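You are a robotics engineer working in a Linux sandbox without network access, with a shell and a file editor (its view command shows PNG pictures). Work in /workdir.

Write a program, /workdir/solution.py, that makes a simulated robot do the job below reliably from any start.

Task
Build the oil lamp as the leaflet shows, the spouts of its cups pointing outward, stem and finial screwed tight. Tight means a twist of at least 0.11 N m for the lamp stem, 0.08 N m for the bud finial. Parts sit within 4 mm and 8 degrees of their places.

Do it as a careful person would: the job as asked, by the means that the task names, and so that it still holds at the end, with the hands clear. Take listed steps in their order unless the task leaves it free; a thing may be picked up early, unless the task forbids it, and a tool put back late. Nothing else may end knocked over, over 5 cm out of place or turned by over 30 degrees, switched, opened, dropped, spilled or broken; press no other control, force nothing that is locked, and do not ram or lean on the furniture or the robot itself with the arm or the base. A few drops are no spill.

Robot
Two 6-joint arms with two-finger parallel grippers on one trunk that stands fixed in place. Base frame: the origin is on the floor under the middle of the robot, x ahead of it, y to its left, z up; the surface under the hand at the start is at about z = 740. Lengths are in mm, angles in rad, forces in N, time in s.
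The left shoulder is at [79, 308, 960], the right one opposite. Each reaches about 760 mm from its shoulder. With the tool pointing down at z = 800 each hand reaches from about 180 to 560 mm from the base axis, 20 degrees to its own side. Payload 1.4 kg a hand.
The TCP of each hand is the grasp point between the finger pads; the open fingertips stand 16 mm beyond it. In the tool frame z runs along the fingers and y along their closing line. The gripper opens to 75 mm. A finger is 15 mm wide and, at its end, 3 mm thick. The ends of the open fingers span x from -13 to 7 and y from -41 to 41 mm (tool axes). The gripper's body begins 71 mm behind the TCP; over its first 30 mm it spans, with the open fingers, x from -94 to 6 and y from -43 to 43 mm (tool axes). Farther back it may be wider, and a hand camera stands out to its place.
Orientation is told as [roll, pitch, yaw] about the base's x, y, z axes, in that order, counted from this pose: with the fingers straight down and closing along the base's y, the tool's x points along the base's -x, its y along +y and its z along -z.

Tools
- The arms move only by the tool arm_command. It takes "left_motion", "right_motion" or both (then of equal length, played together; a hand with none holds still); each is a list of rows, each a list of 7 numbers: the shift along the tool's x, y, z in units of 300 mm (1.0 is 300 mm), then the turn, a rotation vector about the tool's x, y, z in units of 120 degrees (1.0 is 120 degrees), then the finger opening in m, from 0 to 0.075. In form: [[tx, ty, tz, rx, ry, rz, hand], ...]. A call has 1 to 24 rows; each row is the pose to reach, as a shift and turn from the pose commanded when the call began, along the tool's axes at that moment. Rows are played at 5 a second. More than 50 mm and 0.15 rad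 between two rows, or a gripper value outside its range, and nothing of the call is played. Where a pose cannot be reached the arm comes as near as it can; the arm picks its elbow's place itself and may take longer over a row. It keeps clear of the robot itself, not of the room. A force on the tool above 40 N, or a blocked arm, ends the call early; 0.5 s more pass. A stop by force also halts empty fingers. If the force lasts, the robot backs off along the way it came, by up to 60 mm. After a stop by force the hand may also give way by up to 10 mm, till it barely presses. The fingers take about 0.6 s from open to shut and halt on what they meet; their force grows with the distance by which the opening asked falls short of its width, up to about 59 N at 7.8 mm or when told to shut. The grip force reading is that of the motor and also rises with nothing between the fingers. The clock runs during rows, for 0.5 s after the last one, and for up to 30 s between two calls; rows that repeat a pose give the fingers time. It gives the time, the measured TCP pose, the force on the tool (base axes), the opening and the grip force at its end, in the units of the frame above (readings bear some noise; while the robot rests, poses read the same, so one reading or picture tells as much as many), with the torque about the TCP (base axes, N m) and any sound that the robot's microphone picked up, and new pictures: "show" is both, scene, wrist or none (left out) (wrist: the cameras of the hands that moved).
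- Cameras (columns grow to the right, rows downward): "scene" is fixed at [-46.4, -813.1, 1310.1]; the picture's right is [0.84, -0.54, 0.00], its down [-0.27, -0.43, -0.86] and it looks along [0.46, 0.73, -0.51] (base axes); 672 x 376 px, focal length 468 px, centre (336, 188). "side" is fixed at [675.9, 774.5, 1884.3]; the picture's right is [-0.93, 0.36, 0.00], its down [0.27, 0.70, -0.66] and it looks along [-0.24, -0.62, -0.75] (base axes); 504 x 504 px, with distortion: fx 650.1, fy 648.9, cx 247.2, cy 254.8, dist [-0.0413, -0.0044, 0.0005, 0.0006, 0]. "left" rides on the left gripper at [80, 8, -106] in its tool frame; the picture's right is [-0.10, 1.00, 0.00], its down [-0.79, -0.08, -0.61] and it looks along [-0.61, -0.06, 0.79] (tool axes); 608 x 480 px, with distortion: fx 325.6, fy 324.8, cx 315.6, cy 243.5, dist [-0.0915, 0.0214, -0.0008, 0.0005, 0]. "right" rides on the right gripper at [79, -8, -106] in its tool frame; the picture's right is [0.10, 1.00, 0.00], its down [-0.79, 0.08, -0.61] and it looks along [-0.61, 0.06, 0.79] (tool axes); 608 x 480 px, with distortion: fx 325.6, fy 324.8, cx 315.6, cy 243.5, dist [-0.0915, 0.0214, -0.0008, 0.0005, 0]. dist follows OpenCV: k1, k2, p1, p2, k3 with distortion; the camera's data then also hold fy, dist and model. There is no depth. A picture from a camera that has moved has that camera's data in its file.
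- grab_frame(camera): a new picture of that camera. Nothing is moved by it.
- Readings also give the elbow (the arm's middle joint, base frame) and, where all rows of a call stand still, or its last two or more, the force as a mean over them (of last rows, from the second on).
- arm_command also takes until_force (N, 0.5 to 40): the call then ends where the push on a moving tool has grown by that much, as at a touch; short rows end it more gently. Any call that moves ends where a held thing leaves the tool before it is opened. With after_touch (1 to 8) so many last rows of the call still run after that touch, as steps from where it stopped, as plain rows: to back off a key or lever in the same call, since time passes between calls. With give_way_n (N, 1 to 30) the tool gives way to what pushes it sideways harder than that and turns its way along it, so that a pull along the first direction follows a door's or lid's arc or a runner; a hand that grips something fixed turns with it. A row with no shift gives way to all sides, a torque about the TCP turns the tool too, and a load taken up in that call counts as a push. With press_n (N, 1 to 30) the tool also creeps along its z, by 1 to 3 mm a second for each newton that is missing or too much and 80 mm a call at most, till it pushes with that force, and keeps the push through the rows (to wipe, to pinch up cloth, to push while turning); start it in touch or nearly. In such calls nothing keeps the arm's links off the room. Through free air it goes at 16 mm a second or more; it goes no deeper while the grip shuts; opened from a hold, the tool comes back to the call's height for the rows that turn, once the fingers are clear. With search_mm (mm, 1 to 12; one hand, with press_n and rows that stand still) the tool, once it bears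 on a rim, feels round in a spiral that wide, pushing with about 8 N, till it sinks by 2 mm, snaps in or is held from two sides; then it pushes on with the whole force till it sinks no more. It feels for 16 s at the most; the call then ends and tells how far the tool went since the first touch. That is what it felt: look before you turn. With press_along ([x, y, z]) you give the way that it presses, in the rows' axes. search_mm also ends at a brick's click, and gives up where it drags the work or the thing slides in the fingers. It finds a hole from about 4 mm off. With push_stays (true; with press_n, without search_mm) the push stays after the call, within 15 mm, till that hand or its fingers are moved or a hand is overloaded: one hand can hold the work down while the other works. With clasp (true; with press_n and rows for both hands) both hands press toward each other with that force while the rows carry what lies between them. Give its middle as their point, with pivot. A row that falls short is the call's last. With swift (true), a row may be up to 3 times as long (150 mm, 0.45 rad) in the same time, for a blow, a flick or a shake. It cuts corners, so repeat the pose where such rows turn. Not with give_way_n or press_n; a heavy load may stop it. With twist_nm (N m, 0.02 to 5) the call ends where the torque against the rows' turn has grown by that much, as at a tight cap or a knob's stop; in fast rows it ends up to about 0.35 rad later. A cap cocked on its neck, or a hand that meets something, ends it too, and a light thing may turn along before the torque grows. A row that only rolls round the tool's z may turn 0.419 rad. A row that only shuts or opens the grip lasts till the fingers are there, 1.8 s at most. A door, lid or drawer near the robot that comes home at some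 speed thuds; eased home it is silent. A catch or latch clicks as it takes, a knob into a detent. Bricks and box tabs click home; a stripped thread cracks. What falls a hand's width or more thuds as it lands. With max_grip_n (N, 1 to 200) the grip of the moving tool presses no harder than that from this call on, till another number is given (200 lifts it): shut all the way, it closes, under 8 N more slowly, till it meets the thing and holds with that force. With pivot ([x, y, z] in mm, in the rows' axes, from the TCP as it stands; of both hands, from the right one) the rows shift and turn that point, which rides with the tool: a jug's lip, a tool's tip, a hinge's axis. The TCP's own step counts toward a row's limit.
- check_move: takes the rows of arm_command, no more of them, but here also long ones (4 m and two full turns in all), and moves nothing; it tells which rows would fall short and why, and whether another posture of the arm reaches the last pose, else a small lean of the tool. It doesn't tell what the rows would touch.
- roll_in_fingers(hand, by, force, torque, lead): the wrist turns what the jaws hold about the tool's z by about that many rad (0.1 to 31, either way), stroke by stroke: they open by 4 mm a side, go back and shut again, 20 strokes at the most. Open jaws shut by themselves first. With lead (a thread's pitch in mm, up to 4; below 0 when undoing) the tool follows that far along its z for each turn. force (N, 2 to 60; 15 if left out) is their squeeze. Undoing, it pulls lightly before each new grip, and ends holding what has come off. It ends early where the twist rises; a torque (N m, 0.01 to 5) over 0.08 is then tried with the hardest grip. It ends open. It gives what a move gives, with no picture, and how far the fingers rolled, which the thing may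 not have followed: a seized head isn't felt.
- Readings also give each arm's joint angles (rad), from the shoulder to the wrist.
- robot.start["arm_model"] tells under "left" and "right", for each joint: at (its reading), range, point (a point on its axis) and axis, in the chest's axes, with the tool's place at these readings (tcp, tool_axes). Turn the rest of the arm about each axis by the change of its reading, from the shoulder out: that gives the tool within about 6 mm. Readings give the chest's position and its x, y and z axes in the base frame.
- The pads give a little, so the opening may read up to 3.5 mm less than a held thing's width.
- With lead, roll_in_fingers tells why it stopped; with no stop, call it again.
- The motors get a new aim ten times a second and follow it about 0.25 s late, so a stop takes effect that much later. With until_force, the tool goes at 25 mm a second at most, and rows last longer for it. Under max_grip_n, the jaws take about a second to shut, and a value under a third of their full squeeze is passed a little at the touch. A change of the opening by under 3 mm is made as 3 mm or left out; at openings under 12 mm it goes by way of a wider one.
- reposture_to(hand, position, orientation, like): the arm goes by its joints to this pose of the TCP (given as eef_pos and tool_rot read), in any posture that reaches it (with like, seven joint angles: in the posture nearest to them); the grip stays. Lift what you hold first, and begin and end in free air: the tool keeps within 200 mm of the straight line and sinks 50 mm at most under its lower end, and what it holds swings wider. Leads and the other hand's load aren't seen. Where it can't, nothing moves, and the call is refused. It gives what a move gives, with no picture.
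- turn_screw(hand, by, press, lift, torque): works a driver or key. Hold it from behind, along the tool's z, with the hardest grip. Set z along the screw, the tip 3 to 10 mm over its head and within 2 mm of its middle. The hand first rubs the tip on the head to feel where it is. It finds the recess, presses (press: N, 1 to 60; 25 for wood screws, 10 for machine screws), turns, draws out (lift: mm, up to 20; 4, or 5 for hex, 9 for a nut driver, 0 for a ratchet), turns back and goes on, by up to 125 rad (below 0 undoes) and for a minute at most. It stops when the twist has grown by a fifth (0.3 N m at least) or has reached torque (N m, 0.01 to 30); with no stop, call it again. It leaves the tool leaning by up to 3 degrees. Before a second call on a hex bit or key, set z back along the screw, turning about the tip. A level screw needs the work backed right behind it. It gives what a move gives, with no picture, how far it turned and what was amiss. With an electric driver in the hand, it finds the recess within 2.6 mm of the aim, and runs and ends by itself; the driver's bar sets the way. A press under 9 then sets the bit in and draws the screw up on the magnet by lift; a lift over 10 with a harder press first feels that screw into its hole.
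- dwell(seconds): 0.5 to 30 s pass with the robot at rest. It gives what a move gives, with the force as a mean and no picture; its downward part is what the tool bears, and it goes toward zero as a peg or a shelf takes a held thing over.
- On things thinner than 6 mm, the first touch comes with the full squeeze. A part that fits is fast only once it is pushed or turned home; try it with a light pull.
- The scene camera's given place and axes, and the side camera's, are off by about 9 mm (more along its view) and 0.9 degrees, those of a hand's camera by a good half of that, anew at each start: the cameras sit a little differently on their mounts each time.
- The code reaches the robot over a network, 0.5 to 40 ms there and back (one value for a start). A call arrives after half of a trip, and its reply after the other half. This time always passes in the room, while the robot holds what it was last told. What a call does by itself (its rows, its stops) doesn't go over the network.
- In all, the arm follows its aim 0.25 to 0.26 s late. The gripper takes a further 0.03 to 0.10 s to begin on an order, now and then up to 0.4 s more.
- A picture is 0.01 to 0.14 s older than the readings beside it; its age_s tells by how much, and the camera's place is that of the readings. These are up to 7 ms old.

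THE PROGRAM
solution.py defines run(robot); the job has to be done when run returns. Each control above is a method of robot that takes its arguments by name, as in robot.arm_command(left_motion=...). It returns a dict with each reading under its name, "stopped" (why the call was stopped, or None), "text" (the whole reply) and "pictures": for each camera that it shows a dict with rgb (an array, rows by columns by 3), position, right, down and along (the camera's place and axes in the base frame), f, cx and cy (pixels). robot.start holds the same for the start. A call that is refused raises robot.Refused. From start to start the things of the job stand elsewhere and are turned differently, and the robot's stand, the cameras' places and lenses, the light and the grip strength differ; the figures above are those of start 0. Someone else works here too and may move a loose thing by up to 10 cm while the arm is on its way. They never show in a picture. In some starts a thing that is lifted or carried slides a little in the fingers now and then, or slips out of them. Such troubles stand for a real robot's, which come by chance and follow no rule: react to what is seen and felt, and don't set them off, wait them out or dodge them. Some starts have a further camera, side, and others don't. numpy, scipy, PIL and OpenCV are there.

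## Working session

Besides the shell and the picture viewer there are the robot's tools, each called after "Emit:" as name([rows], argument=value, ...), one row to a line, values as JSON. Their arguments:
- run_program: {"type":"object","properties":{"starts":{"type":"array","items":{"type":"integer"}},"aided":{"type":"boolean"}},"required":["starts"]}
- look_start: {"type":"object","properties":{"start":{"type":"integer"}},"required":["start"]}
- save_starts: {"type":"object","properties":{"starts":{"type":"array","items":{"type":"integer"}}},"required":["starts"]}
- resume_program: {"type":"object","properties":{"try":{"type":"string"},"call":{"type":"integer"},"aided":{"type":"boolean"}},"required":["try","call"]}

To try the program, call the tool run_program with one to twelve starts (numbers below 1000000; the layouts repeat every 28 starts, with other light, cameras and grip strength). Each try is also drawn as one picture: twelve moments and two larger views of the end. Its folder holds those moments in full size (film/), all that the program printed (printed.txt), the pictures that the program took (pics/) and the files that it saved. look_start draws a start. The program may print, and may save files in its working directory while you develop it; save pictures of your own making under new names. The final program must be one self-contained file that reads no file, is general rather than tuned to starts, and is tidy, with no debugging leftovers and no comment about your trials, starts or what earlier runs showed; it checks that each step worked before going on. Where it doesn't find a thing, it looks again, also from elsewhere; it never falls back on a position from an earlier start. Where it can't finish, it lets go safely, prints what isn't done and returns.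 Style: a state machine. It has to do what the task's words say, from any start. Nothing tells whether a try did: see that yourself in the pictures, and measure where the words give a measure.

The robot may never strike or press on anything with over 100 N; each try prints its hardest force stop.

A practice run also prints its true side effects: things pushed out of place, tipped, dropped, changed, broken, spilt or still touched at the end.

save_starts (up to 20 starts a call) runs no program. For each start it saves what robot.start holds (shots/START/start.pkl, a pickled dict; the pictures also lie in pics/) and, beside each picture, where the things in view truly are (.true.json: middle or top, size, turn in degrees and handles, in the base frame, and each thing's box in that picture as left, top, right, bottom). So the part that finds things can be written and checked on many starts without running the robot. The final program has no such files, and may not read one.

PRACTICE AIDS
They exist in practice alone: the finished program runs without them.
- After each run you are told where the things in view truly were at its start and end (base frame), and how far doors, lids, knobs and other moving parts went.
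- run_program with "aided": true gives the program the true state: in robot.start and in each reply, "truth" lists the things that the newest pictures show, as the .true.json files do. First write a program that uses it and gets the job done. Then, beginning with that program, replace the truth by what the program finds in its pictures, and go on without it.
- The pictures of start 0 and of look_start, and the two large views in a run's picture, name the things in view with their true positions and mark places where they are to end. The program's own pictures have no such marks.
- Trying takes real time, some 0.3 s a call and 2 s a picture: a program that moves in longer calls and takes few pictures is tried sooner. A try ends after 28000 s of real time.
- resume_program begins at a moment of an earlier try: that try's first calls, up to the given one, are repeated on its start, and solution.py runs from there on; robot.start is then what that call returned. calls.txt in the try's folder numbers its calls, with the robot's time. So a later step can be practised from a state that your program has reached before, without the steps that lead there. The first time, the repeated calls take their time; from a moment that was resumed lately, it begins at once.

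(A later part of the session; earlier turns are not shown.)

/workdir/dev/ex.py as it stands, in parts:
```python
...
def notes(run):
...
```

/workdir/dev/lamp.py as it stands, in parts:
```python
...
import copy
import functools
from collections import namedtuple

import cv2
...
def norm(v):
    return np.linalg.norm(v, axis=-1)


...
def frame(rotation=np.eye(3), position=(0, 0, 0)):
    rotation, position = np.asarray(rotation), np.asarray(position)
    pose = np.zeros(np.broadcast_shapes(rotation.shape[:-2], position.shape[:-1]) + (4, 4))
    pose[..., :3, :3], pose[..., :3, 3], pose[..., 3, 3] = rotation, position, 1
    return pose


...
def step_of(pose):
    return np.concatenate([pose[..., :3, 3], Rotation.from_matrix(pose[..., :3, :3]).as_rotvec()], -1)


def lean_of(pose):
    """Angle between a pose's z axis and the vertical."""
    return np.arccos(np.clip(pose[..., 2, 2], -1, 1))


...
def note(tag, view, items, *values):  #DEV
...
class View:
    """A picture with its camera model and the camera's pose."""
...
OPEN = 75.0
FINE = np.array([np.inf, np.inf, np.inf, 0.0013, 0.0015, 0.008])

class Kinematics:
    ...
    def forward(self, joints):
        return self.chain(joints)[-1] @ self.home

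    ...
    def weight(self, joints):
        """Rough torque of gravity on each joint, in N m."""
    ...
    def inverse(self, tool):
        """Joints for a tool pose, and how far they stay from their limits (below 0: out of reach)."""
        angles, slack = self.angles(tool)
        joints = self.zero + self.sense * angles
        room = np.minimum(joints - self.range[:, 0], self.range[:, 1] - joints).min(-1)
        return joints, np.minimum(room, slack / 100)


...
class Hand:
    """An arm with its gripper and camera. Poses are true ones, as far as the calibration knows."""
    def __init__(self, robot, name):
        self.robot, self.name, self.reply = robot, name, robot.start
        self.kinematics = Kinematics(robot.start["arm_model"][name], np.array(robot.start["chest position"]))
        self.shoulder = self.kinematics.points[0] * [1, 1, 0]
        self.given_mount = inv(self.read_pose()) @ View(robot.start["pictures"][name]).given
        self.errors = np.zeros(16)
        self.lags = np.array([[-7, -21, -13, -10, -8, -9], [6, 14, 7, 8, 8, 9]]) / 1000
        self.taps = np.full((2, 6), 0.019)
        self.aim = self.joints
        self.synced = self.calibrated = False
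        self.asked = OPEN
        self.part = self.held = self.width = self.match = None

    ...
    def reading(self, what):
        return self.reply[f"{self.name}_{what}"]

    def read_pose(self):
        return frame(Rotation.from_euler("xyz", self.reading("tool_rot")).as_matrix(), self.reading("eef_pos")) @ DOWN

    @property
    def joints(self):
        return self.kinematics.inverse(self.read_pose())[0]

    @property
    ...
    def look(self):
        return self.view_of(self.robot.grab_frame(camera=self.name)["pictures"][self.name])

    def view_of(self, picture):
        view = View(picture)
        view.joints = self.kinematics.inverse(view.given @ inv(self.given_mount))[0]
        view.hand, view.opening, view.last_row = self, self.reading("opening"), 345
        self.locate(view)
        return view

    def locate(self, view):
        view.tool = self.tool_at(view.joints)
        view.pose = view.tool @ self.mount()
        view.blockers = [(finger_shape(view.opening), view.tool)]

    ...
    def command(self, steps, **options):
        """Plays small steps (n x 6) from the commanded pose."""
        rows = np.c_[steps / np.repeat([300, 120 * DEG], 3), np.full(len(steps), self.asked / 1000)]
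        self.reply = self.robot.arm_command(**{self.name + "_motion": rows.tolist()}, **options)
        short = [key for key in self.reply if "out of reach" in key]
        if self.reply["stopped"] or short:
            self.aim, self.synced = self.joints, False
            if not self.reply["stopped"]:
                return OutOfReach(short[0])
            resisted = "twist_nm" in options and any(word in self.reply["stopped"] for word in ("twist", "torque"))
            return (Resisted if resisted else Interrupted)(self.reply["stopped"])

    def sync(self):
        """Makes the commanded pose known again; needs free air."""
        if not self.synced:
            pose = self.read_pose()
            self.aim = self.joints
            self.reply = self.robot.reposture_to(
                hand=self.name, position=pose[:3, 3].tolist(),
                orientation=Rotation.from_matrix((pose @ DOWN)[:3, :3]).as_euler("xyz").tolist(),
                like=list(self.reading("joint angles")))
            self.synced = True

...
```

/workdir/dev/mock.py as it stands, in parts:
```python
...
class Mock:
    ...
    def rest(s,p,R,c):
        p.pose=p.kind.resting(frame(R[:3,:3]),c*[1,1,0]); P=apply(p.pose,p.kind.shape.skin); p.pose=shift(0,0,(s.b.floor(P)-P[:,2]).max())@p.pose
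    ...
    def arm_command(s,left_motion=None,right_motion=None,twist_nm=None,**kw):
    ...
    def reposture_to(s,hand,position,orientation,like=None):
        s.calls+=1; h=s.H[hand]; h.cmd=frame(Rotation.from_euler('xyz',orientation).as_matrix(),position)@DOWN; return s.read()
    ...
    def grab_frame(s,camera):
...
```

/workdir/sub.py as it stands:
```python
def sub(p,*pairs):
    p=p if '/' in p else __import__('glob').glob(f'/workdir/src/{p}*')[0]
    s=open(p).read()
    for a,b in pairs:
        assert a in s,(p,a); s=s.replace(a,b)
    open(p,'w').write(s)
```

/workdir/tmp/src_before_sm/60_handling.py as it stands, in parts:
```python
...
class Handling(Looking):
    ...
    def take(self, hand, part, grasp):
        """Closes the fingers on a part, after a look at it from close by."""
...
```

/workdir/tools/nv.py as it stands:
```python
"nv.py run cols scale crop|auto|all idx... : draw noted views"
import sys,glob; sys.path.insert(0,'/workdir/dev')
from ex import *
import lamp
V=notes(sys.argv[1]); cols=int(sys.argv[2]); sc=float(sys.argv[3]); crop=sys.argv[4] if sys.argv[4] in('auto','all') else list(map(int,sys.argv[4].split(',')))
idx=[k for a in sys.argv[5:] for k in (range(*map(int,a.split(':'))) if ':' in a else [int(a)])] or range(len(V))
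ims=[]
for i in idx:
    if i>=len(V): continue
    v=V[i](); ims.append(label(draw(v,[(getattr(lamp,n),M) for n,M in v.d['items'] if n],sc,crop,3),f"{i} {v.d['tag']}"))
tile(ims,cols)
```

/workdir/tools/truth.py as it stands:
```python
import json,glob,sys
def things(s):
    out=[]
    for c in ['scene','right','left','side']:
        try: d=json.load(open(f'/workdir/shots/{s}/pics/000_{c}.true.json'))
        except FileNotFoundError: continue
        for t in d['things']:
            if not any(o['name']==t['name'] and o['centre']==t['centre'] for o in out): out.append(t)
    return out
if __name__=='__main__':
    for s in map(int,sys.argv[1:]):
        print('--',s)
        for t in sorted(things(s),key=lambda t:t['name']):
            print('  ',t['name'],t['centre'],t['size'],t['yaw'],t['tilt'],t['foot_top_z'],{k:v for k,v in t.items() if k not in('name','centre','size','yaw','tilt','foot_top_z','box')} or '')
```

```bash
cd /workdir; python - <<'E'
from sub import sub
sub('10',("import functools\n","import functools\nimport time\n"))
sub('40',("""FINE = np""","""CAMERA_SEAT = np.array([79.45, 7.75, -105.45])
FINE = np"""),
("""        self.robot, self.name, self.reply = robot, name, robot.start
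""","""        self.robot, self.name = robot, name
"""),
("""        self.given_mount = inv(self.read_pose()) @ View(robot.start["pictures"][name]).given
""","""        self.take(robot.start)
        tool, camera = self.kinematics.forward(self.joints), View(robot.start["pictures"][name]).given
        self.given_mount = frame((inv(tool) @ camera)[:3, :3], CAMERA_SEAT * [1, np.sign(self.shoulder[1]), 1])
        self.camera_bias = camera @ inv(tool @ self.given_mount)
"""),
("""    def read_pose(self):
        return frame(Rotation.from_euler("xyz", self.reading("tool_rot")).as_matrix(), self.reading("eef_pos")) @ DOWN

    @property
    def joints(self):
        return self.kinematics.inverse(self.read_pose())[0]
""","""    def take(self, reply):
        self.reply = reply
        axes = Rotation.from_euler("xyz", self.reading("tool_rot")).as_matrix()
        self.joints = self.kinematics.inverse(frame(axes, self.reading("eef_pos")) @ DOWN)[0]
"""),
("""        return self.view_of(self.robot.grab_frame(camera=self.name)["pictures"][self.name])

    def view_of(self, picture):
        view = View(picture)
        view.joints = self.kinematics.inverse(view.given @ inv(self.given_mount))[0]
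        view.hand, view.opening, view.last_row = self, self.reading("opening"), 345
        self.locate(view)
        return view
""","""        \"\"\"A picture. As it is older than its readings, it counts only once the arm has come to rest.\"\"\"
        for _ in range(6):
            time.sleep(0.15)
            before, view = self.tool, View(self.robot.grab_frame(camera=self.name)["pictures"][self.name])
            self.joints = self.kinematics.inverse(inv(self.camera_bias) @ view.given @ inv(self.given_mount))[0]
            if norm(step_of(inv(before) @ self.tool) * np.repeat([1, 200], 3)) < 1:
                break
            note("    moving", None, [], step_of(inv(before) @ self.tool))  #DEV
        view.hand, view.joints, view.opening, view.last_row = self, self.joints, self.reading("opening"), 345
        self.locate(view)
        return view
"""),
("""        self.reply = self.robot.arm_command(**{self.name + "_motion": rows.tolist()}, **options)
""","""        self.take(self.robot.arm_command(**{self.name + "_motion": rows.tolist()}, **options))
"""),
("""            pose = self.read_pose()
            self.aim = self.joints
            self.reply = self.robot.reposture_to(
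                hand=self.name, position=pose[:3, 3].tolist(),
                orientation=Rotation.from_matrix((pose @ DOWN)[:3, :3]).as_euler("xyz").tolist(),
                like=list(self.reading("joint angles")))
""","""            self.aim, pose = self.joints, self.kinematics.forward(self.joints)
            self.take(self.robot.reposture_to(
                hand=self.name, position=pose[:3, 3].tolist(),
                orientation=Rotation.from_matrix((pose @ DOWN)[:3, :3]).as_euler("xyz").tolist(),
                like=list(self.reading("joint angles"))))
"""))
E
sed -n 1,30p dev/mock.py | cut -c1-260; grep -n "read_pose\|given_mount" dev/mock.py | cut -c1-400; sed -n '/^class Obstacles/,$p' src/50_bench.py; head -22 src/50_bench.py
```

```text
"kinematic stand-in for the robot: shakes out code and planning errors"
from ex import *
import truth,copy
KEY={'lamp arm':ARMS,'oil cup':CUPS,'locking collar':COLLARS,'top dish':DISHES,'lamp stem':STEMS,'bud finial':FINIALS}
BASEAT={5:(525,-100),18:(425,0)}
class Refused(Exception): pass
class Mock:
    Refused=Refused
    def __init__(s,start,drops=()):
        s.rng=rng=np.random.default_rng(start); L=start%28; s.start=st=pickle.load(open(f'/workdir/shots/{L}/start.pkl','rb')); st.pop('truth',None)
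        T=truth.things(L); s.calls=s.pics=s.rows=0; s.drops=list(drops); s.carries=0; s.bumps={}
        s.H={n:Hand(s,n) for n in('left','right')}
        for h in s.H.values():
            h.errors=rng.normal(size=16)*np.r_[np.array([.5,.8,.8,1,.8,2])*DEG,3,3,4,[.3*DEG]*3,[0]*4]; h.q=h.joints; h.cmd=h.read_pose(); h.open=75.; h.obj=None; h.turned=0
        arms=[t for t in T if t['name']=='lamp arm']; yaw=arms[0]['yaw']*DEG; c=np.mean([t['centre'] for t in arms],0)
        b=[t for t in T if t['name']=='oil lamp base']; p=np.array(b[0]['centre'][:2] if b else apply(shift(c)@spin(yaw),[-29,-250,0])[:2],float)
        s.board=shift(*p,BOARD)@spin(yaw)@shift(-10,0,0); s.b=b=Bench(); b.board=s.board; b.lamp=Part(BASES,standing(np.r_[p,yaw-np.pi/2]))
        b.loose=[Part(ARMS,s.board@M) for M in RACK_SEATS]
        for t in T:
            k=KEY.get(t['name'])
            if k and k is not ARMS:
                R=spin(t['yaw']*DEG)@k.rests[int(t['tilt']>45 and len(k.rests)>1)]; b.loose.append(Part(k,R)); s.rest(b.loose[-1],R,np.array(t['centre'],float))
        for k in LEAFLET_ORDER:
            while sum(p.kind is k for p in b.loose)<k.count:
                c=apply(s.board,[rng.uniform(-120,120),rng.uniform(-340,-100),0])
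                if all(norm(p.middle-c)>75 for p in b.loose): b.loose.append(Part(k,np.eye(4))); s.rest(b.loose[-1],k.rests[-1] if k in(STEMS,FINIALS) else k.rests[0],c)
        a=rng.uniform(-20,20)*DEG; far=max(200,max((apply(inv(s.board@spin(a)),p.middle)[0]+38 for p in b.loose if abs(apply(inv(s.board@spin(a)),p.middle)[1])<250)))
        e=np.linspace([0,-215,0],[0,215,0],12); b.leaflet=(Shape([loft([np.r_[e[::-1],e+2*X]+z*Z for z in np.linspace(0,310,10)])],brass=False),s.board@spin(a)@shift(far,0,-9)@turn(27*DEG*Y))
        s.rays={}; s.start={**st,'pictures':{**st['pictures']}}
    def rest(s,p,R,c):
14:            h.errors=rng.normal(size=16)*np.r_[np.array([.5,.8,.8,1,.8,2])*DEG,3,3,4,[.3*DEG]*3,[0]*4]; h.q=h.joints; h.cmd=h.read_pose(); h.open=75.; h.obj=None; h.turned=0
98:        s.pics+=1; h=s.H[camera]; pic=dict(s.start['pictures'][camera]); T=h.tool_at(h.q); G=h.kinematics.forward(h.q)@h.given_mount
class Obstacles:
    def __init__(self, points, floor):
        self.tree, self.floor = cKDTree(points), floor

    def clearance(self, poses, balls, enough=25):
        """Least gap between balls that ride with each pose and anything else."""
        centres = apply(poses.reshape(-1, 4, 4), balls[:, :3])
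        gaps = centres[..., 2] - self.floor(centres)
        for group in (balls[:, 3] < 12, balls[:, 3] >= 12):
            if group.any():
                near = self.tree.query(centres[:, group], distance_upper_bound=balls[group, 3].max() + enough)[0]
                gaps[:, group] = np.minimum(gaps[:, group], near)
        return np.minimum((gaps - balls[:, 3]).min(1), enough).reshape(poses.shape[:-2])


def hand_balls(hand):
    """Balls that fill a hand and the part that it holds."""
    balls = gripper_balls(hand.reading("opening") if hand.part else max(hand.asked, hand.reading("opening")))
    if hand.part:
        load = hand.part.kind.balls
        balls = np.r_[balls, np.c_[apply(hand.held, load[:, :3]), load[:, 3]]]
    return balls


def effort(hand, tools, openings, obstacles, lift=30):
    """Cost of working at these tool poses, which are reached from behind and left upward."""
    shape = tools.shape[:-2]
    tools, openings = tools.reshape(-1, 4, 4), np.broadcast_to(np.minimum(openings, OPEN), shape).ravel()
    slant = abs(tools[:, 2, 1])
    costs = np.where(hand.calibrated & (slant < 0.45) & (tools[:, 2, 2] < -0.5), (slant / 0.2) ** 2, np.inf)
    for poses, weight in ((tools, 1), (tools @ shift(0, 0, -40), 0.3), (shift(0, 0, lift) @ tools, 0.3)):
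        left = np.isfinite(costs)
        if left.any():
            costs[left] += weight * hand.strain(poses[left])
    for opening in np.unique(openings):
        balls = gripper_balls(opening)
        tips, fingers, body = balls[:, 2] >= -10, (balls[:, 2] < -10) & (balls[:, 2] > -70), balls[:, 2] <= -70
        for poses, group, least, wanted in ((tools, tips, -3, 3), (tools, fingers, -2, 10), (tools, body, 3, 22),
                                            (tools @ shift(0, 0, -36), slice(None), -1, 10),
                                            (shift(0, 0, 34) @ tools, slice(None), -1, 10)):
            left = np.isfinite(costs) & (openings == opening)
            if left.any():
                gaps = obstacles.clearance(poses[left], balls[group], wanted)
                costs[left] += np.where(gaps > least, 2 * (1 - gaps / wanted) ** 2, np.inf)
    return costs.reshape(shape)


def blindness(eyes, target, obstacles):
    """Cost of camera places whose view of a low point is blocked."""
    points = target + np.linspace(0.1, 0.9, 25)[:, None] * (eyes[..., None, :] - target)
    gaps = obstacles.tree.query(points, distance_upper_bound=14)[0]
    gaps = np.where(points[..., 2] > target[2] + 30, gaps, 14).min(-1).clip(max=14)
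    return np.where(gaps > 4, 4 * (1 - gaps / 14) ** 2, np.inf)


def waypoints(hand, pose, scattered):
    """Tool poses near a pose: raised and drawn in, and so many scattered at random."""
    inward = unit((hand.shoulder - pose[:3, 3]) * [1, 1, 0])
    plain = [up * Z + back * inward for up in (0, 25, 55, 100, 150, 210) for back in (0, 50, 110, 180, -60)][1:]
    steps = (RNG.normal(size=(scattered, 6)) + [0, 0, 0.7, 0, 0, 0]) * np.geomspace(15, 130, scattered)[:, None]
    return np.r_[shift(np.array(plain)) @ pose, shift(steps[:, :3]) @ pose @ turn(0.003 * steps[:, 3:])]


def route(hand, goal, obstacles):
    """Joint angles that lead to a tool pose round the obstacles, and the pace that suits their clearance."""
    balls = hand_balls(hand)
    ends = np.array([hand.tool, goal])
    at_ends = obstacles.clearance(ends, balls)

    def clear(tools):
        away = norm(apply(tools, balls[::12, :3])[:, None] - apply(ends, balls[::12, :3])).max(-1)
        wanted = np.minimum(margin, (at_ends - 2 + margin / 88 * away).min(1))
        return (np.isfinite(hand.strain(tools)) | (away.min(1) < 25)) & (obstacles.clearance(tools, balls) >= wanted)

    for margin, scattered, pace in ((22, 0, 40), (12, 40, 22), (5, 80, 10)):
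        vias = np.concatenate([waypoints(hand, end, scattered) for end in ends])
        nodes = hand.joints_for(np.r_[ends, vias[np.isfinite(hand.strain(vias)) & clear(vias)]])[0]
        lengths = norm((nodes[:, None] - nodes) * [400, 400, 300, 150, 100, 30]) + 30
        free = functools.cache(lambda a, b: clear(hand.tool_at(np.linspace(nodes[a], nodes[b], int(lengths[a, b] / 12) + 1))).all())
        for _ in range(500):
            onward, path = dijkstra(lengths, indices=1, return_predecessors=True)[1], [0]
            while onward[path[-1]] >= 0:
                path.append(onward[path[-1]])
            blocked = next((leg for leg in zip(path, path[1:]) if not free(*leg)), None)
            if not blocked:
                break
            lengths[blocked] = lengths[blocked[::-1]] = np.inf
        if path[-1] == 1 and not blocked:
            if margin < 22: note("route", None, [], margin, len(path), _)  #DEV
            return nodes[np.repeat(path, 2)[2:-1]], pace
    __import__("pickle").dump((hand.name, hand.errors, ends, balls, obstacles.tree.data), open("noway.pkl", "wb"))  #DEV
    raise OutOfReach("no free way for the arm")

# ---------------------------------------------------------------------------------------------
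# What stands where, and how a hand keeps clear of it
# ---------------------------------------------------------------------------------------------

BOARD_HALF = np.array([160.0, 370.0])
LEAFLET_WIDTH, LEAFLET_LEAN = 430.0, 24 * DEG
RACK = Shape([block(-13, 13, 101, 0, 36)], brass=False), shift(0, 250, 0)
BOARD_EDGE = np.concatenate([np.linspace(a, b, 150) for a, b in zip(*(
    np.roll(rectangle(-BOARD_HALF[0] - 2, BOARD_HALF[0] + 2, BOARD_HALF[1] + 2, 0), k, 0) for k in (0, 1)))])
RACK_SEATS = [shift(-1, 166 + 42 * k, 36) @ turn(2 * DEG * Y) for k in range(5)]


class Part:
    """A part with its pose: in the base frame while it is loose, in the lamp's once it has a seat."""

    def __init__(self, kind, pose, merit=0.0):
        self.kind, self.pose, self.merit = kind, pose, merit
        self.seat, self.tight = None, False

    @property
    def middle(self):
```

```bash
cd /workdir; grep -n "stem" runs/037_start75/out.txt | head -3 | cut -c1-150; awk '/plan stem/{f=1} f' runs/037_start75/out.txt | grep -v "tap\|explored\|STATE" | head -75 | cut -c1-190
```

```text
42:17s part#27 stem 0.54 [ 557.81 -491.91  752.42] 104.15 161.77 1312.38
336:55s plan stem [ 557.81 -491.91  752.42] right False 0.00 8.69 inf 0.00 0.25
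338:55s examine#148 stem 0.55 [-1.69 -2.26 -1.73][-0.08 0.29 0.13]
55s plan stem [ 557.81 -491.91  752.42] right False 0.00 8.69 inf 0.00 0.25
55s examine#148 stem 0.55 [-1.69 -2.26 -1.73][-0.08 0.29 0.13]
57s anew#149 finial 0.29 [ 532.78 -489.32  761.74] 90.45
57s refind#150 stem 0.55 179 [-0.25 2.89 0.09][-0.43 -0.18 -0.13]
57s at grasp [ 0.35 -0.82 -0.63][-0.05 0.1  0.23] [-5.7, 2.6, 1.6]
57s grip 22.00
57s held#151 0.53 0.54 165 [ 0.44 -0.15 -0.38][ -3.65 -1.01 -10.11]
59s set down stem right [ 243.45 -556.91  762.58] 92.70 3.84 65
59s held#152 0.55 0.55 168 [0.31 0.09 0.05][-0.05 0.61 -0.24]
59s down [-1.47 -1.22 -1.47][-0.51 -0.17 -0.4 ] [-0.5, 2.9, 9.0]
59s examine#153 stem 0.50 [-1.06 -1.41 -4.16][-0.34 -0.88 -0.21]
61s anew#154 finial 0.32 [ 213.69 -571.94  763.1 ] 79.21
63s plan stem [ 208.36 -574.81  764.05] right False 0.00 3.00 0.00 0.00 0.01
63s examine#155 stem 0.56 [0.19 1.53 2.43][ 0.18 -0.2 -0.12]
63s refind#156 stem 0.57 207 [ 0.62 -0.61 0.6 ][0.26 0.07 0.09]
63s at grasp [ 0.45 -0.52 0.91][-0.14 -0.06 -0.17] [1.0, 0.3, 1.7]
63s grip 22.30
63s held#157 0.53 0.53 219 [-2.45 0.1 -0.06][-0.02 0.37 -0.11]
64s set down stem right [ 547.36 -162.04  762.58] 92.70 2.38 65
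65s held#158 0.52 0.51 222 [-0.01 -0.04 -0.03][-0.05 -0.06 0.25]
65s down [0.48 6.76 2.04][-0.12 -0.33 1.39] [0.3, 0.2, 5.5]
65s examine#159 stem 0.50 [-1.67 -0.78 -0.96][ 0.04 -0.36 0.29]
68s anew#160 finial 0.32 [ 527.15 -140.6   755.74] 91.01
68s plan stem [ 519.2  -125.24  762.14] right True 0.00 1.68 0.03 0.00 0.00
68s examine#161 stem 0.61 [1.15 0.51 0.94][-0.1  0.29 -0.05]
68s refind#162 stem 0.60 199 [ 0.31 0.34 -1.76][ 0.18 -0.41 0.05]
68s at grasp [ 1.71 -1.46 -2.04][ 0.5 -0.33 0.55] [-0.4, -0.3, 1.6]
68s grip 22.00
68s held#163 0.65 0.65 185 [0.2 0.02 0.35][ 0.62 0.11 -0.83]
68s seat stem right 0 0.00 -105.00 47.95
69s held#164 0.64 0.65 181 [-0.22 0.05 0.31][ 0.18 -0.42 -0.01]
69s lamp#165 0.45 868 [ 1.72 -1.64 -2.57][-0.47 -0.36 0.36]
69s sight#166 0.44 0.62 [ 5.96 13.85 10.81][  3.6   2.58 -105.1 ] [-0.3, 0.9, 1.4]
69s   miss [17.71 -4.6 ] 0.00 0.56
mount: stopped in row 5 (right hand): the force on the tool passed its limit at 40 N (the readings are from after the stop); the commanded pose is now the measured one
70s lamp#167 0.54 1047 [0.2 2.05 0.54][ 0.36 0.04 -0.25]
71s lamp#168 0.54 983 [ 0.47 -1.47 1.56][-0.32 0.19 0.32]
71s fitted#169 collar 0 0.66 93 [-1.09 0.41 -0.71][-0.06 -0.16 0.03]
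71s seat stem right 0 0.00 -105.00 47.84
72s held#170 0.65 0.65 180 [-0.03 0.03 -0.13][0.2 0.18 0.22]
72s lamp#171 0.45 1109 [-0.58 -0.87 -1.57][-0.05 -0.15 -0.27]
72s sight#172 0.46 0.61 [ 5.46 15.64 5.93][  3.57  2.8 -105.08] [1.5, -0.8, -0.5]
72s   miss [18.17 -3.98] 0.00 -4.32
72s sight#173 0.44 0.60 [ 5.35 15.12 1.06][  2.66  1.99 -105.07] [-13.1, 3.3, 17.0]
73s lamp#174 0.40 1185 [0.61 1.54 1.09][ 0.19 0.17 -0.25]
73s fitted#175 stem 0 0.09 201 [-0.71 0.49 1.37][-0.48 -1.2  0.17]
73s fitted#176 stem 0 0.11 201 [0.41 0.31 1.47][-1.52 -4.12 0.44]
mount: the stem may not sit in its place
74s lamp#177 0.46 1244 [-1.33 0.69 0.55][ 0.04 0.07 -0.17]
75s lamp#178 0.46 1286 [ 2.11 -0.84 1.38][-0.17 -0.02 0.42]
75s fitted#179 stem 0 0.10 177 [0.12 0.4 2.53][-0.23 0.74 0.13]
75s fitted#180 stem 0 0.15 180 [-1.06 1.84 1.72][ 1.02 -4.44 0.28]
75s unseated#181 0.04 [3.53 4.91 2. ][ 1.17 -5.82 -0.82]
recover: the stem does not sit in its place
76s lamp#182 0.52 1113 [-0.85 -0.16 -0.66][ 0.02 -0.19 -0.5 ]
78s lamp#183 0.52 1154 [ 0.55 -0.02 0.49][-0.08 0.18 0.47]
78s fitted#184 collar 0 0.60 164 [-0.53 -0.57 0.85][ 0.23 -0.01 -0.04]
not found: stem
81s board [ 435.59 -357.58 749. ][ 0.   0.  -44.38] [ 840.92 -378.13 740. ][ 15.98 20.32 -75.19]
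81s board [ 435.59 -357.58 749. ][ 0.   0.  -44.38] [ 839.59 -377.44 740. ][ 15.77 20.42 -74.2 ]
82s board [ 435.59 -357.58 749. ][ 0.   0.  -44.38] [ 839.59 -377.45 740. ][ 15.77 20.42 -74.2 ]
82s gone#211 cup [ 224.02 -403.    763.21]
82s board [ 435.59 -357.58 749. ][ 0.   0.  -44.38] [ 839.1 -377.26 740. ][ 15.77 20.42 -74.2 ]
82s board [ 435.59 -357.58 749. ][ 0.   0.  -44.38] [ 839.08 -377.3  740. ][ 15.77 20.42 -74.2 ]
83s part#214 cup 0.72 [ 222.57 -399.52  762.02] 0.37 -164.52 1216.63
83s board [ 435.59 -357.58 749. ][ 0.   0.  -44.38] [ 838.93 -377.12 740. ][ 15.77 20.42 -74.2 ]
84s board [ 435.59 -357.58 749. ][ 0.   0.  -44.38] [ 838.93 -377.13 740. ][ 15.77 20.42 -74.2 ]
84s board [ 435.59 -357.58 749. ][ 0.   0.  -44.38] [ 838.93 -377.24 740. ][ 15.77 20.42 -74.2 ]
85s board [ 435.59 -357.58 749. ][ 0.   0.  -44.38] [ 838.93 -377.24 740. ][ 15.77 20.42 -74.2 ]
85s board [ 435.59 -357.58 749. ][ 0.   0.  -44.38] [ 838.93 -377.24 740. ][ 15.77 20.42 -74.2 ]
86s board [ 435.59 -357.58 749. ][ 0.   0.  -44.38] [ 838.95 -377.32 740. ][ 15.77 20.42 -74.2 ]
86s board [ 435.59 -357.58 749. ][ 0.   0.  -44.38] [ 838.95 -377.32 740. ][ 15.77 20.42 -74.2 ]
87s board [ 435.59 -357.58 749. ][ 0.   0.  -44.38] [ 838.92 -377.35 740. ][ 15.77 20.42 -74.2 ]
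87s board [ 435.59 -357.58 749. ][ 0.   0.  -44.38] [ 838.74 -377.3  740. ][ 15.77 20.42 -74.2 ]
88s board [ 435.59 -357.58 749. ][ 0.   0.  -44.38] [ 838.74 -377.3  740. ][ 15.77 20.42 -74.2 ]
```

```bash
cd /workdir/dev; python - <<'E'
from ex import *
np.set_printoptions(precision=3,suppress=True,linewidth=200)
def load(fn):
    f=open(fn,'rb'); M=[]
    while True:
        try: M.append(pickle.load(f))
        except EOFError: return M
M=load('../runs/037_start75/moves.pkl'); V=notes('037_start75')
I=[i for i,m in enumerate(M) if m[5]=='stem']
for i in I[-12:]:
    m=M[i]; print(i,len(m[2]),'goal',m[1][-1],'lead',((m[2][-1]-m[1][-1])*1000).round(),'miss',((m[3]-m[1][-1])*1000).round())
for i in (164,166,170,172,173): print(i,V[i]().joints,V[i]().tool[:3,3])
E
cd ..; python tools/nv.py 037_start75 3 1 0,0,608,400 165 166 172 173 174 177
```

```text
154 44 goal [ 0.399  1.044  0.991  1.099  1.575 -1.708] lead [ -4.  15.  10. -11.   9.  -7.] miss [-3.  3. 20. -2. -4. -6.]
155 7 goal [ 0.399  1.089  1.039  1.005  1.576 -1.712] lead [  6.  15.  10. -11.   9.   5.] miss [  1. -12.   4.  33.  -3.   0.]
161 6 goal [ 0.624  1.194  0.988  1.091  2.323 -1.456] lead [ -4. -31.   9.   9.   9.  -2.] miss [-1. 13. 10. -7. -2. -1.]
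162 28 goal [-0.16  -0.105  2.36   0.038  1.594 -0.008] lead [  3. -34.  10.  -8.  -7.  12.] miss [-2. -6. -1. 35. -7.  1.]
163 5 goal [-0.167 -0.069  2.406 -0.044  1.576 -0.01 ] lead [ -4.  15.  10.  -8. -12.  -3.] miss [  0.   4. -11.  76.  -4.   2.]
164 5 goal [-0.168 -0.091  2.369  0.084  1.564 -0.009] lead [ -0. -34. -13.  12.   1.   1.] miss [ -0. -12.  16.  10.   1.   1.]
165 4 goal [-0.177  0.017  1.99   0.708  1.562 -0.047] lead [ -4.  14. -13.  12. -10.  -6.] miss [ 2.  3. 12. -3. -2.  7.]
166 5 goal [-0.123  0.003  2.006  0.706  1.584 -0.434] lead [  6. -34. -10.  12.  12.  -6.] miss [ 5. -6. -4.  9.  4. 13.]
167 9 goal [-0.169 -0.102  2.364  0.033  1.572 -0.016] lead [ -4.  14.  14. -11. -10.  12.] miss [-1. 10. 12. 32. -6.  1.]
168 4 goal [-0.173 -0.064  2.406 -0.051  1.567 -0.018] lead [ -4.  14.  14. -11.  -2.  -1.] miss [ 2.  3.  7. 56. -1.  2.]
169 7 goal [-0.175 -0.015  2.452 -0.145  1.562 -0.021] lead [ -4.  13.  11. -14. -10.  -6.] miss [  3. -37.  -6.  93.   1.   2.]
170 6 goal [-0.178 -0.011  2.448 -0.146  1.559 -0.023] lead [ -4.  13.  11. -14. -10.  -6.] miss [ -0. -42.  -2.  93.  -6.   3.]
164 [-0.162 -0.108  2.362  0.067  1.586 -0.008] [ 419.091 -354.632  917.84 ]
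166 [-0.168 -0.064  2.399  0.027  1.569 -0.009] [ 413.449 -353.074  895.217]
170 [-0.17  -0.09   2.377  0.061  1.564 -0.016] [ 414.945 -353.805  907.067]
172 [-0.17  -0.059  2.417  0.002  1.566 -0.016] [ 411.943 -353.394  890.316]
173 [-0.173 -0.048  2.447 -0.058  1.562 -0.019] [ 412.955 -354.127  884.023]
```

View /workdir/tmp/a.png

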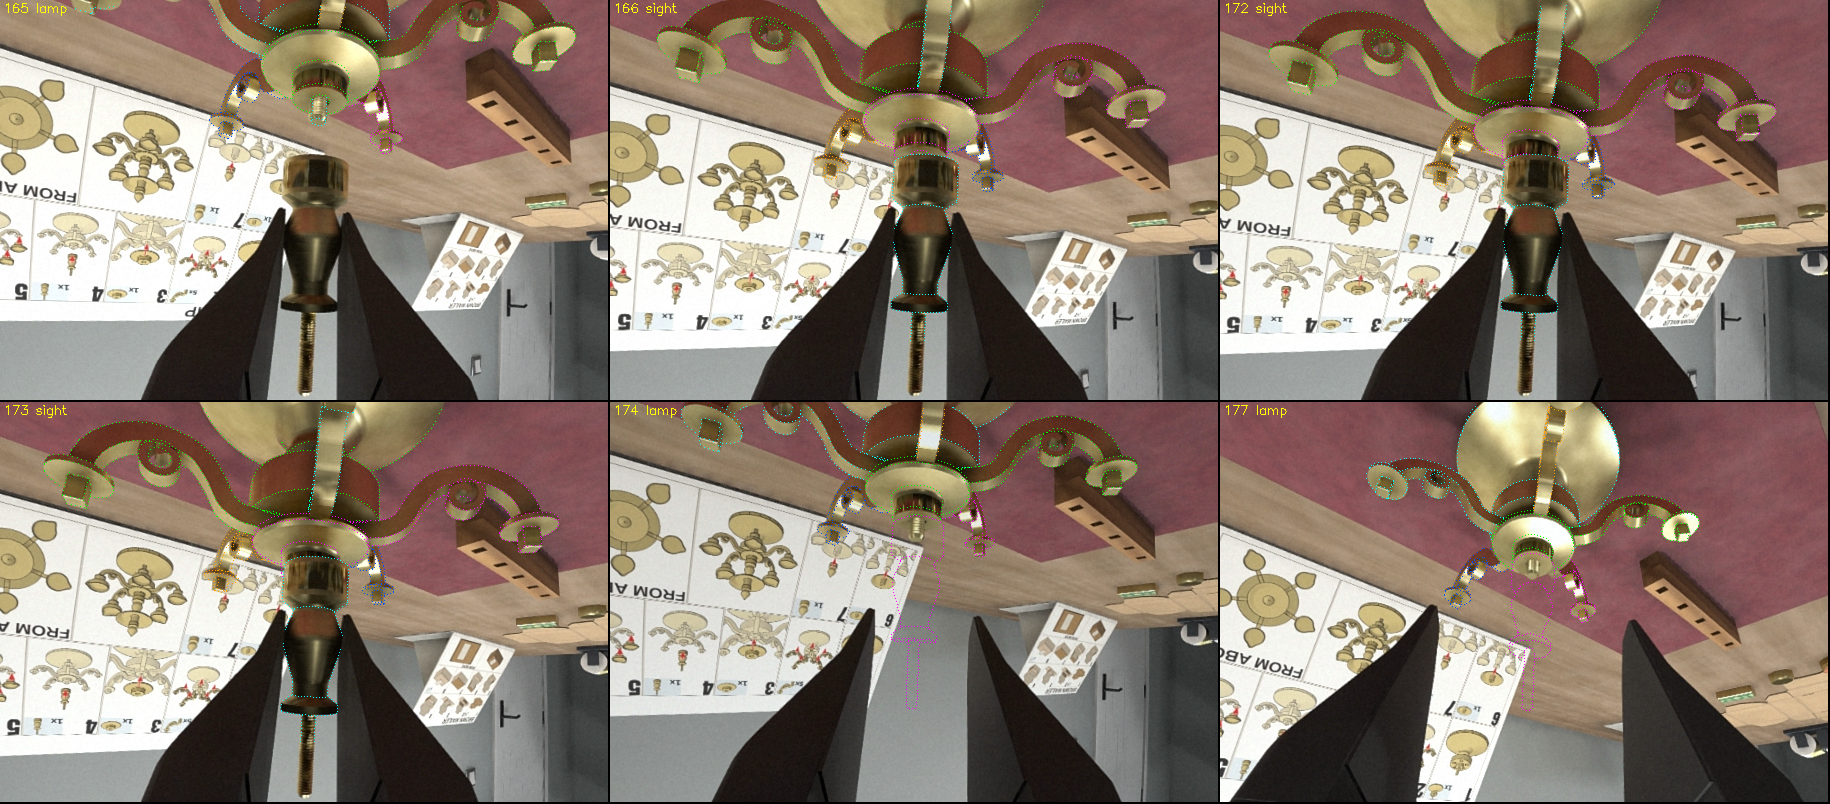

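```bash
cd /workdir/dev; cat > /tmp/e2.py <<'E'
from ex import *
import glob,matplotlib; matplotlib.use('Agg'); import matplotlib.pyplot as plt
E
python -c "import matplotlib" 2>&1; python - <<'E'
from ex import *
import glob
np.set_printoptions(precision=0,suppress=True,linewidth=200)
def load(fn):
    f=open(fn,'rb'); M=[]
    while True:
        try: M.append(pickle.load(f))
        except EOFError: return M
class R: start=pickle.load(open('/workdir/shots/15/start.pkl','rb'))
H={n:Hand(R,n) for n in('left','right')}
D=[]
for run in sorted(glob.glob('../runs/03[5-7]*')):
    if not os.path.exists(run+'/moves.pkl'): continue
    for m in load(run+'/moves.pkl'):
        K=H[m[0]].kinematics; T=K.forward(m[3]); d=m[1][-1]-m[1][-2] if len(m[1])<3 or abs(m[1][-1]-m[1][-2]).max()>0 else m[1][-1]-m[1][-3]
        D.append((run[-9:],m[0],m[5],T[2,3],lean_of(T@DOWN)/DEG,K.weight(m[3]),m[2][-1]-m[3],m[1][-1]-m[1][0],m[3],len(m[2]),d,m[4]))
for j in (1,2,3,4):
  print('joint',j+1)
  W=np.array([x[5][j] for x in D]); L=np.array([x[6][j] for x in D])*1000; d=np.array([x[10][j] for x in D]); tot=np.array([x[7][j] for x in D]); free=np.array([x[9]>7 and x[11]>0 for x in D])
  edges=np.percentile(W,[0,2,10,30,60,85,95,98,100])
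  for a,b in zip(edges,edges[1:]):
    out=f'  w {a:.2f}..{b:.2f}'
    for s in(-1,1):
        k=(W>=a)&(W<=b)&(d*s>0.01)&free
        out+=f' | dir {s} n {k.sum():3d} '+(str(np.percentile(L[k],[2,15,50,85,98])) if k.sum()>1 else '')
    print(out)
print()
for x in sorted(D,key=lambda x:x[6][3])[:22]: print(x[0],x[1],x[2],f'z {x[3]:.0f} lean {x[4]:.0f} w4 {x[5][3]:.2f}',x[6]*1000,'q',np.array2string(x[8],precision=2),x[9])
E
```

```text
Traceback (most recent call last):
  File "<string>", line 1, in <module>
    import matplotlib
ModuleNotFoundError: No module named 'matplotlib'
joint 2
  w -0.53..4.00 | dir -1 n  48 [-26. -16. -11.  -3.   7.] | dir 1 n   0 
  w 4.00..5.94 | dir -1 n  60 [-27. -22. -16. -11.  -6.] | dir 1 n  28 [ 3.  7. 14. 30. 36.]
  w 5.94..8.64 | dir -1 n 111 [-34. -26. -22. -15. -10.] | dir 1 n 103 [ 3. 10. 15. 23. 35.]
  w 8.64..10.39 | dir -1 n 138 [-34. -29. -25. -20. -15.] | dir 1 n 154 [ 2.  9. 18. 23. 30.]
  w 10.39..12.23 | dir -1 n  73 [-42. -33. -28. -23. -17.] | dir 1 n 275 [ 2. 13. 20. 27. 33.]
  w 12.23..12.96 | dir -1 n  14 [-53. -42. -31. -26. -23.] | dir 1 n 102 [-0. 12. 20. 28. 36.]
  w 12.96..13.59 | dir -1 n   3 [-50. -49. -47. -46. -45.] | dir 1 n  50 [-5.  9. 21. 37. 48.]
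  w 13.59..14.66 | dir -1 n   2 [-60. -59. -58. -56. -55.] | dir 1 n  12 [-25. -21.  12.  30.  36.]
joint 3
  w 1.76..3.41 | dir -1 n   2 [-8. -8. -7. -6. -6.] | dir 1 n   6 [-11.  -3.   2.   8.  15.]
  w 3.41..4.35 | dir -1 n  11 [-27. -22. -18.  -8.   1.] | dir 1 n  52 [-6.  0.  7. 11. 13.]
  w 4.35..5.00 | dir -1 n  35 [-28. -22. -17.  -8.   1.] | dir 1 n  71 [-7.  0.  7. 18. 28.]
  w 5.00..5.38 | dir -1 n 130 [-36. -25. -16.  -5.  13.] | dir 1 n 204 [-5.  3. 11. 19. 27.]
  w 5.38..5.83 | dir -1 n 189 [-52. -26. -17.  -6.  16.] | dir 1 n 195 [-17.   4.  11.  19.  42.]
  w 5.83..6.06 | dir -1 n 139 [-57. -32. -18.  -6.  38.] | dir 1 n  94 [-10.   5.  11.  21.  65.]
  w 6.06..6.20 | dir -1 n  18 [-41. -24. -15.  -3.  15.] | dir 1 n  36 [ 2. 10. 14. 25. 50.]
  w 6.20..6.53 | dir -1 n   0  | dir 1 n  26 [-17.   4.  13.  24.  28.]
joint 4
  w -0.82..-0.15 | dir -1 n  13 [-22. -19. -11.   4.   8.] | dir 1 n   5 [ 1.  1. 14. 27. 28.]
  w -0.15..0.14 | dir -1 n  37 [-56. -29. -12.  -2.   5.] | dir 1 n  59 [ 2.  6. 12. 23. 35.]
  w 0.14..0.22 | dir -1 n 130 [-86. -67. -12.  -4.   3.] | dir 1 n  62 [ 1.  5. 12. 18. 26.]
  w 0.22..0.47 | dir -1 n 162 [-64. -21. -10.  -4.   6.] | dir 1 n 182 [-9.  4. 11. 18. 32.]
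  w 0.47..0.88 | dir -1 n 244 [-62. -27. -16.  -9.   1.] | dir 1 n 133 [-2.  8. 14. 20. 31.]
  w 0.88..1.20 | dir -1 n 153 [-43. -26. -18. -10.  14.] | dir 1 n  73 [-2.  8. 14. 21. 31.]
  w 1.20..1.30 | dir -1 n  51 [-38. -26. -17. -10.  -6.] | dir 1 n   6 [-16.  -9.  16.  20.  23.]
  w 1.30..1.50 | dir -1 n  16 [-51. -43. -35. -17.  -3.] | dir 1 n   6 [10. 10. 15. 18. 19.]
joint 5
  w -0.48..-0.33 | dir -1 n   0  | dir 1 n   8 [16. 16. 17. 32. 33.]
  w -0.33..-0.07 | dir -1 n   0  | dir 1 n  35 [ 8. 10. 13. 17. 19.]
  w -0.07..-0.02 | dir -1 n  12 [-13. -12.  -8.  -4.  -3.] | dir 1 n 136 [ 4.  7. 10. 14. 17.]
  w -0.02..0.01 | dir -1 n  65 [-17. -14.  -9.  -6.  -2.] | dir 1 n 104 [ 4.  6. 10. 14. 18.]
  w 0.01..0.06 | dir -1 n 136 [-16. -13. -10.  -6.  -2.] | dir 1 n  42 [ 1.  7. 10. 14. 21.]
  w 0.06..0.18 | dir -1 n  70 [-19. -14. -12.  -9.   1.] | dir 1 n   2 [ 9. 10. 11. 12. 12.]
  w 0.18..0.35 | dir -1 n  15 [-25. -22. -18. -13.  -4.] | dir 1 n   2 [ 9. 11. 14. 17. 19.]
  w 0.35..0.50 | dir -1 n   8 [-44. -38. -25. -18.  -6.] | dir 1 n   0 

7_start43 left collar z 891 lean 29 w4 0.96 [  -5.   80.   51. -114.  -10.    2.] q [ 0.68  0.25  1.94  0.46  1.48 -0.09] 12
7_start75 right stem z 886 lean 46 w4 1.36 [  -7.   50.   17. -108.  -12.   -8.] q [-0.17 -0.05  2.45 -0.05  1.56 -0.02] 7
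7_start75 right stem z 886 lean 46 w4 1.36 [  -4.   54.   13. -107.   -4.   -9.] q [-0.18 -0.05  2.45 -0.05  1.55 -0.02] 6
6_start29 left arm z 843 lean 4 w4 0.18 [  7.  55.  47. -90.  14.  14.] q [0.54 0.47 1.78 0.89 1.65 1.84] 9
6_start29 left arm z 843 lean 5 w4 0.15 [  9.  54.  49. -90.  11.   5.] q [0.55 0.49 1.76 0.91 1.65 1.85] 9
6_start29 left arm z 844 lean 4 w4 0.18 [  7.  47.  48. -87.  12.  10.] q [0.54 0.47 1.78 0.89 1.65 1.85] 9
6_start29 left arm z 843 lean 5 w4 0.18 [  7.  59.  44. -85.  14.  10.] q [0.55 0.47 1.79 0.88 1.65 1.85] 9
6_start29 left arm z 843 lean 4 w4 0.15 [ -3.  57.  44. -85.  -3.  10.] q [0.54 0.49 1.76 0.91 1.64 1.85] 9
6_start29 left arm z 843 lean 4 w4 0.15 [  7.  55.  46. -84.  11.  11.] q [0.54 0.49 1.76 0.91 1.65 1.85] 9
6_start29 left arm z 843 lean 5 w4 0.18 [ -1.  61.  41. -84.  11.   4.] q [0.55 0.47 1.79 0.88 1.65 1.85] 9
7_start75 right stem z 897 lean 45 w4 1.34 [ -4.  12.  22. -84.  -8.  -5.] q [-0.17 -0.06  2.39  0.03  1.57 -0.01] 5
6_start29 left arm z 843 lean 4 w4 0.15 [  3.  57.  42. -83.  10.   2.] q [0.54 0.49 1.76 0.91 1.64 1.85] 9
6_start29 left arm z 843 lean 4 w4 0.15 [  4.  54.  43. -83.  12.  12.] q [0.54 0.49 1.76 0.91 1.64 1.84] 9
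6_start29 left arm z 843 lean 5 w4 0.19 [  8.  63.  38. -82.  11.  10.] q [0.55 0.47 1.79 0.88 1.65 1.85] 9
6_start29 left arm z 843 lean 5 w4 0.19 [  7.  58.  40. -82.   0.   6.] q [0.55 0.47 1.79 0.88 1.65 1.84] 9
6_start29 left arm z 844 lean 4 w4 0.16 [  7.  55.  41. -82.  -7.  10.] q [0.55 0.49 1.76 0.91 1.64 1.88] 9
6_start29 left arm z 844 lean 4 w4 0.16 [  2.  53.  42. -82.  -7.  -3.] q [0.54 0.48 1.77 0.9  1.65 1.88] 9
6_start29 left arm z 855 lean 4 w4 0.16 [ -0.  44.  45. -81.  -2.  -0.] q [0.55 0.45 1.76 0.94 1.64 1.91] 8
6_start29 left arm z 843 lean 4 w4 0.16 [  5.  51.  45. -81.  -8.  -4.] q [0.55 0.49 1.76 0.91 1.64 1.87] 9
6_start29 left arm z 844 lean 4 w4 0.17 [  6.  54.  44. -81.  -6.  10.] q [0.55 0.48 1.77 0.9  1.64 1.88] 9
6_start29 left arm z 843 lean 4 w4 0.15 [  9.  54.  41. -80.  -8.  14.] q [0.55 0.49 1.76 0.91 1.64 1.88] 9
6_start29 left arm z 844 lean 4 w4 0.20 [  6.  49.  43. -80.  -2.   2.] q [0.54 0.47 1.79 0.87 1.65 1.84] 9
```

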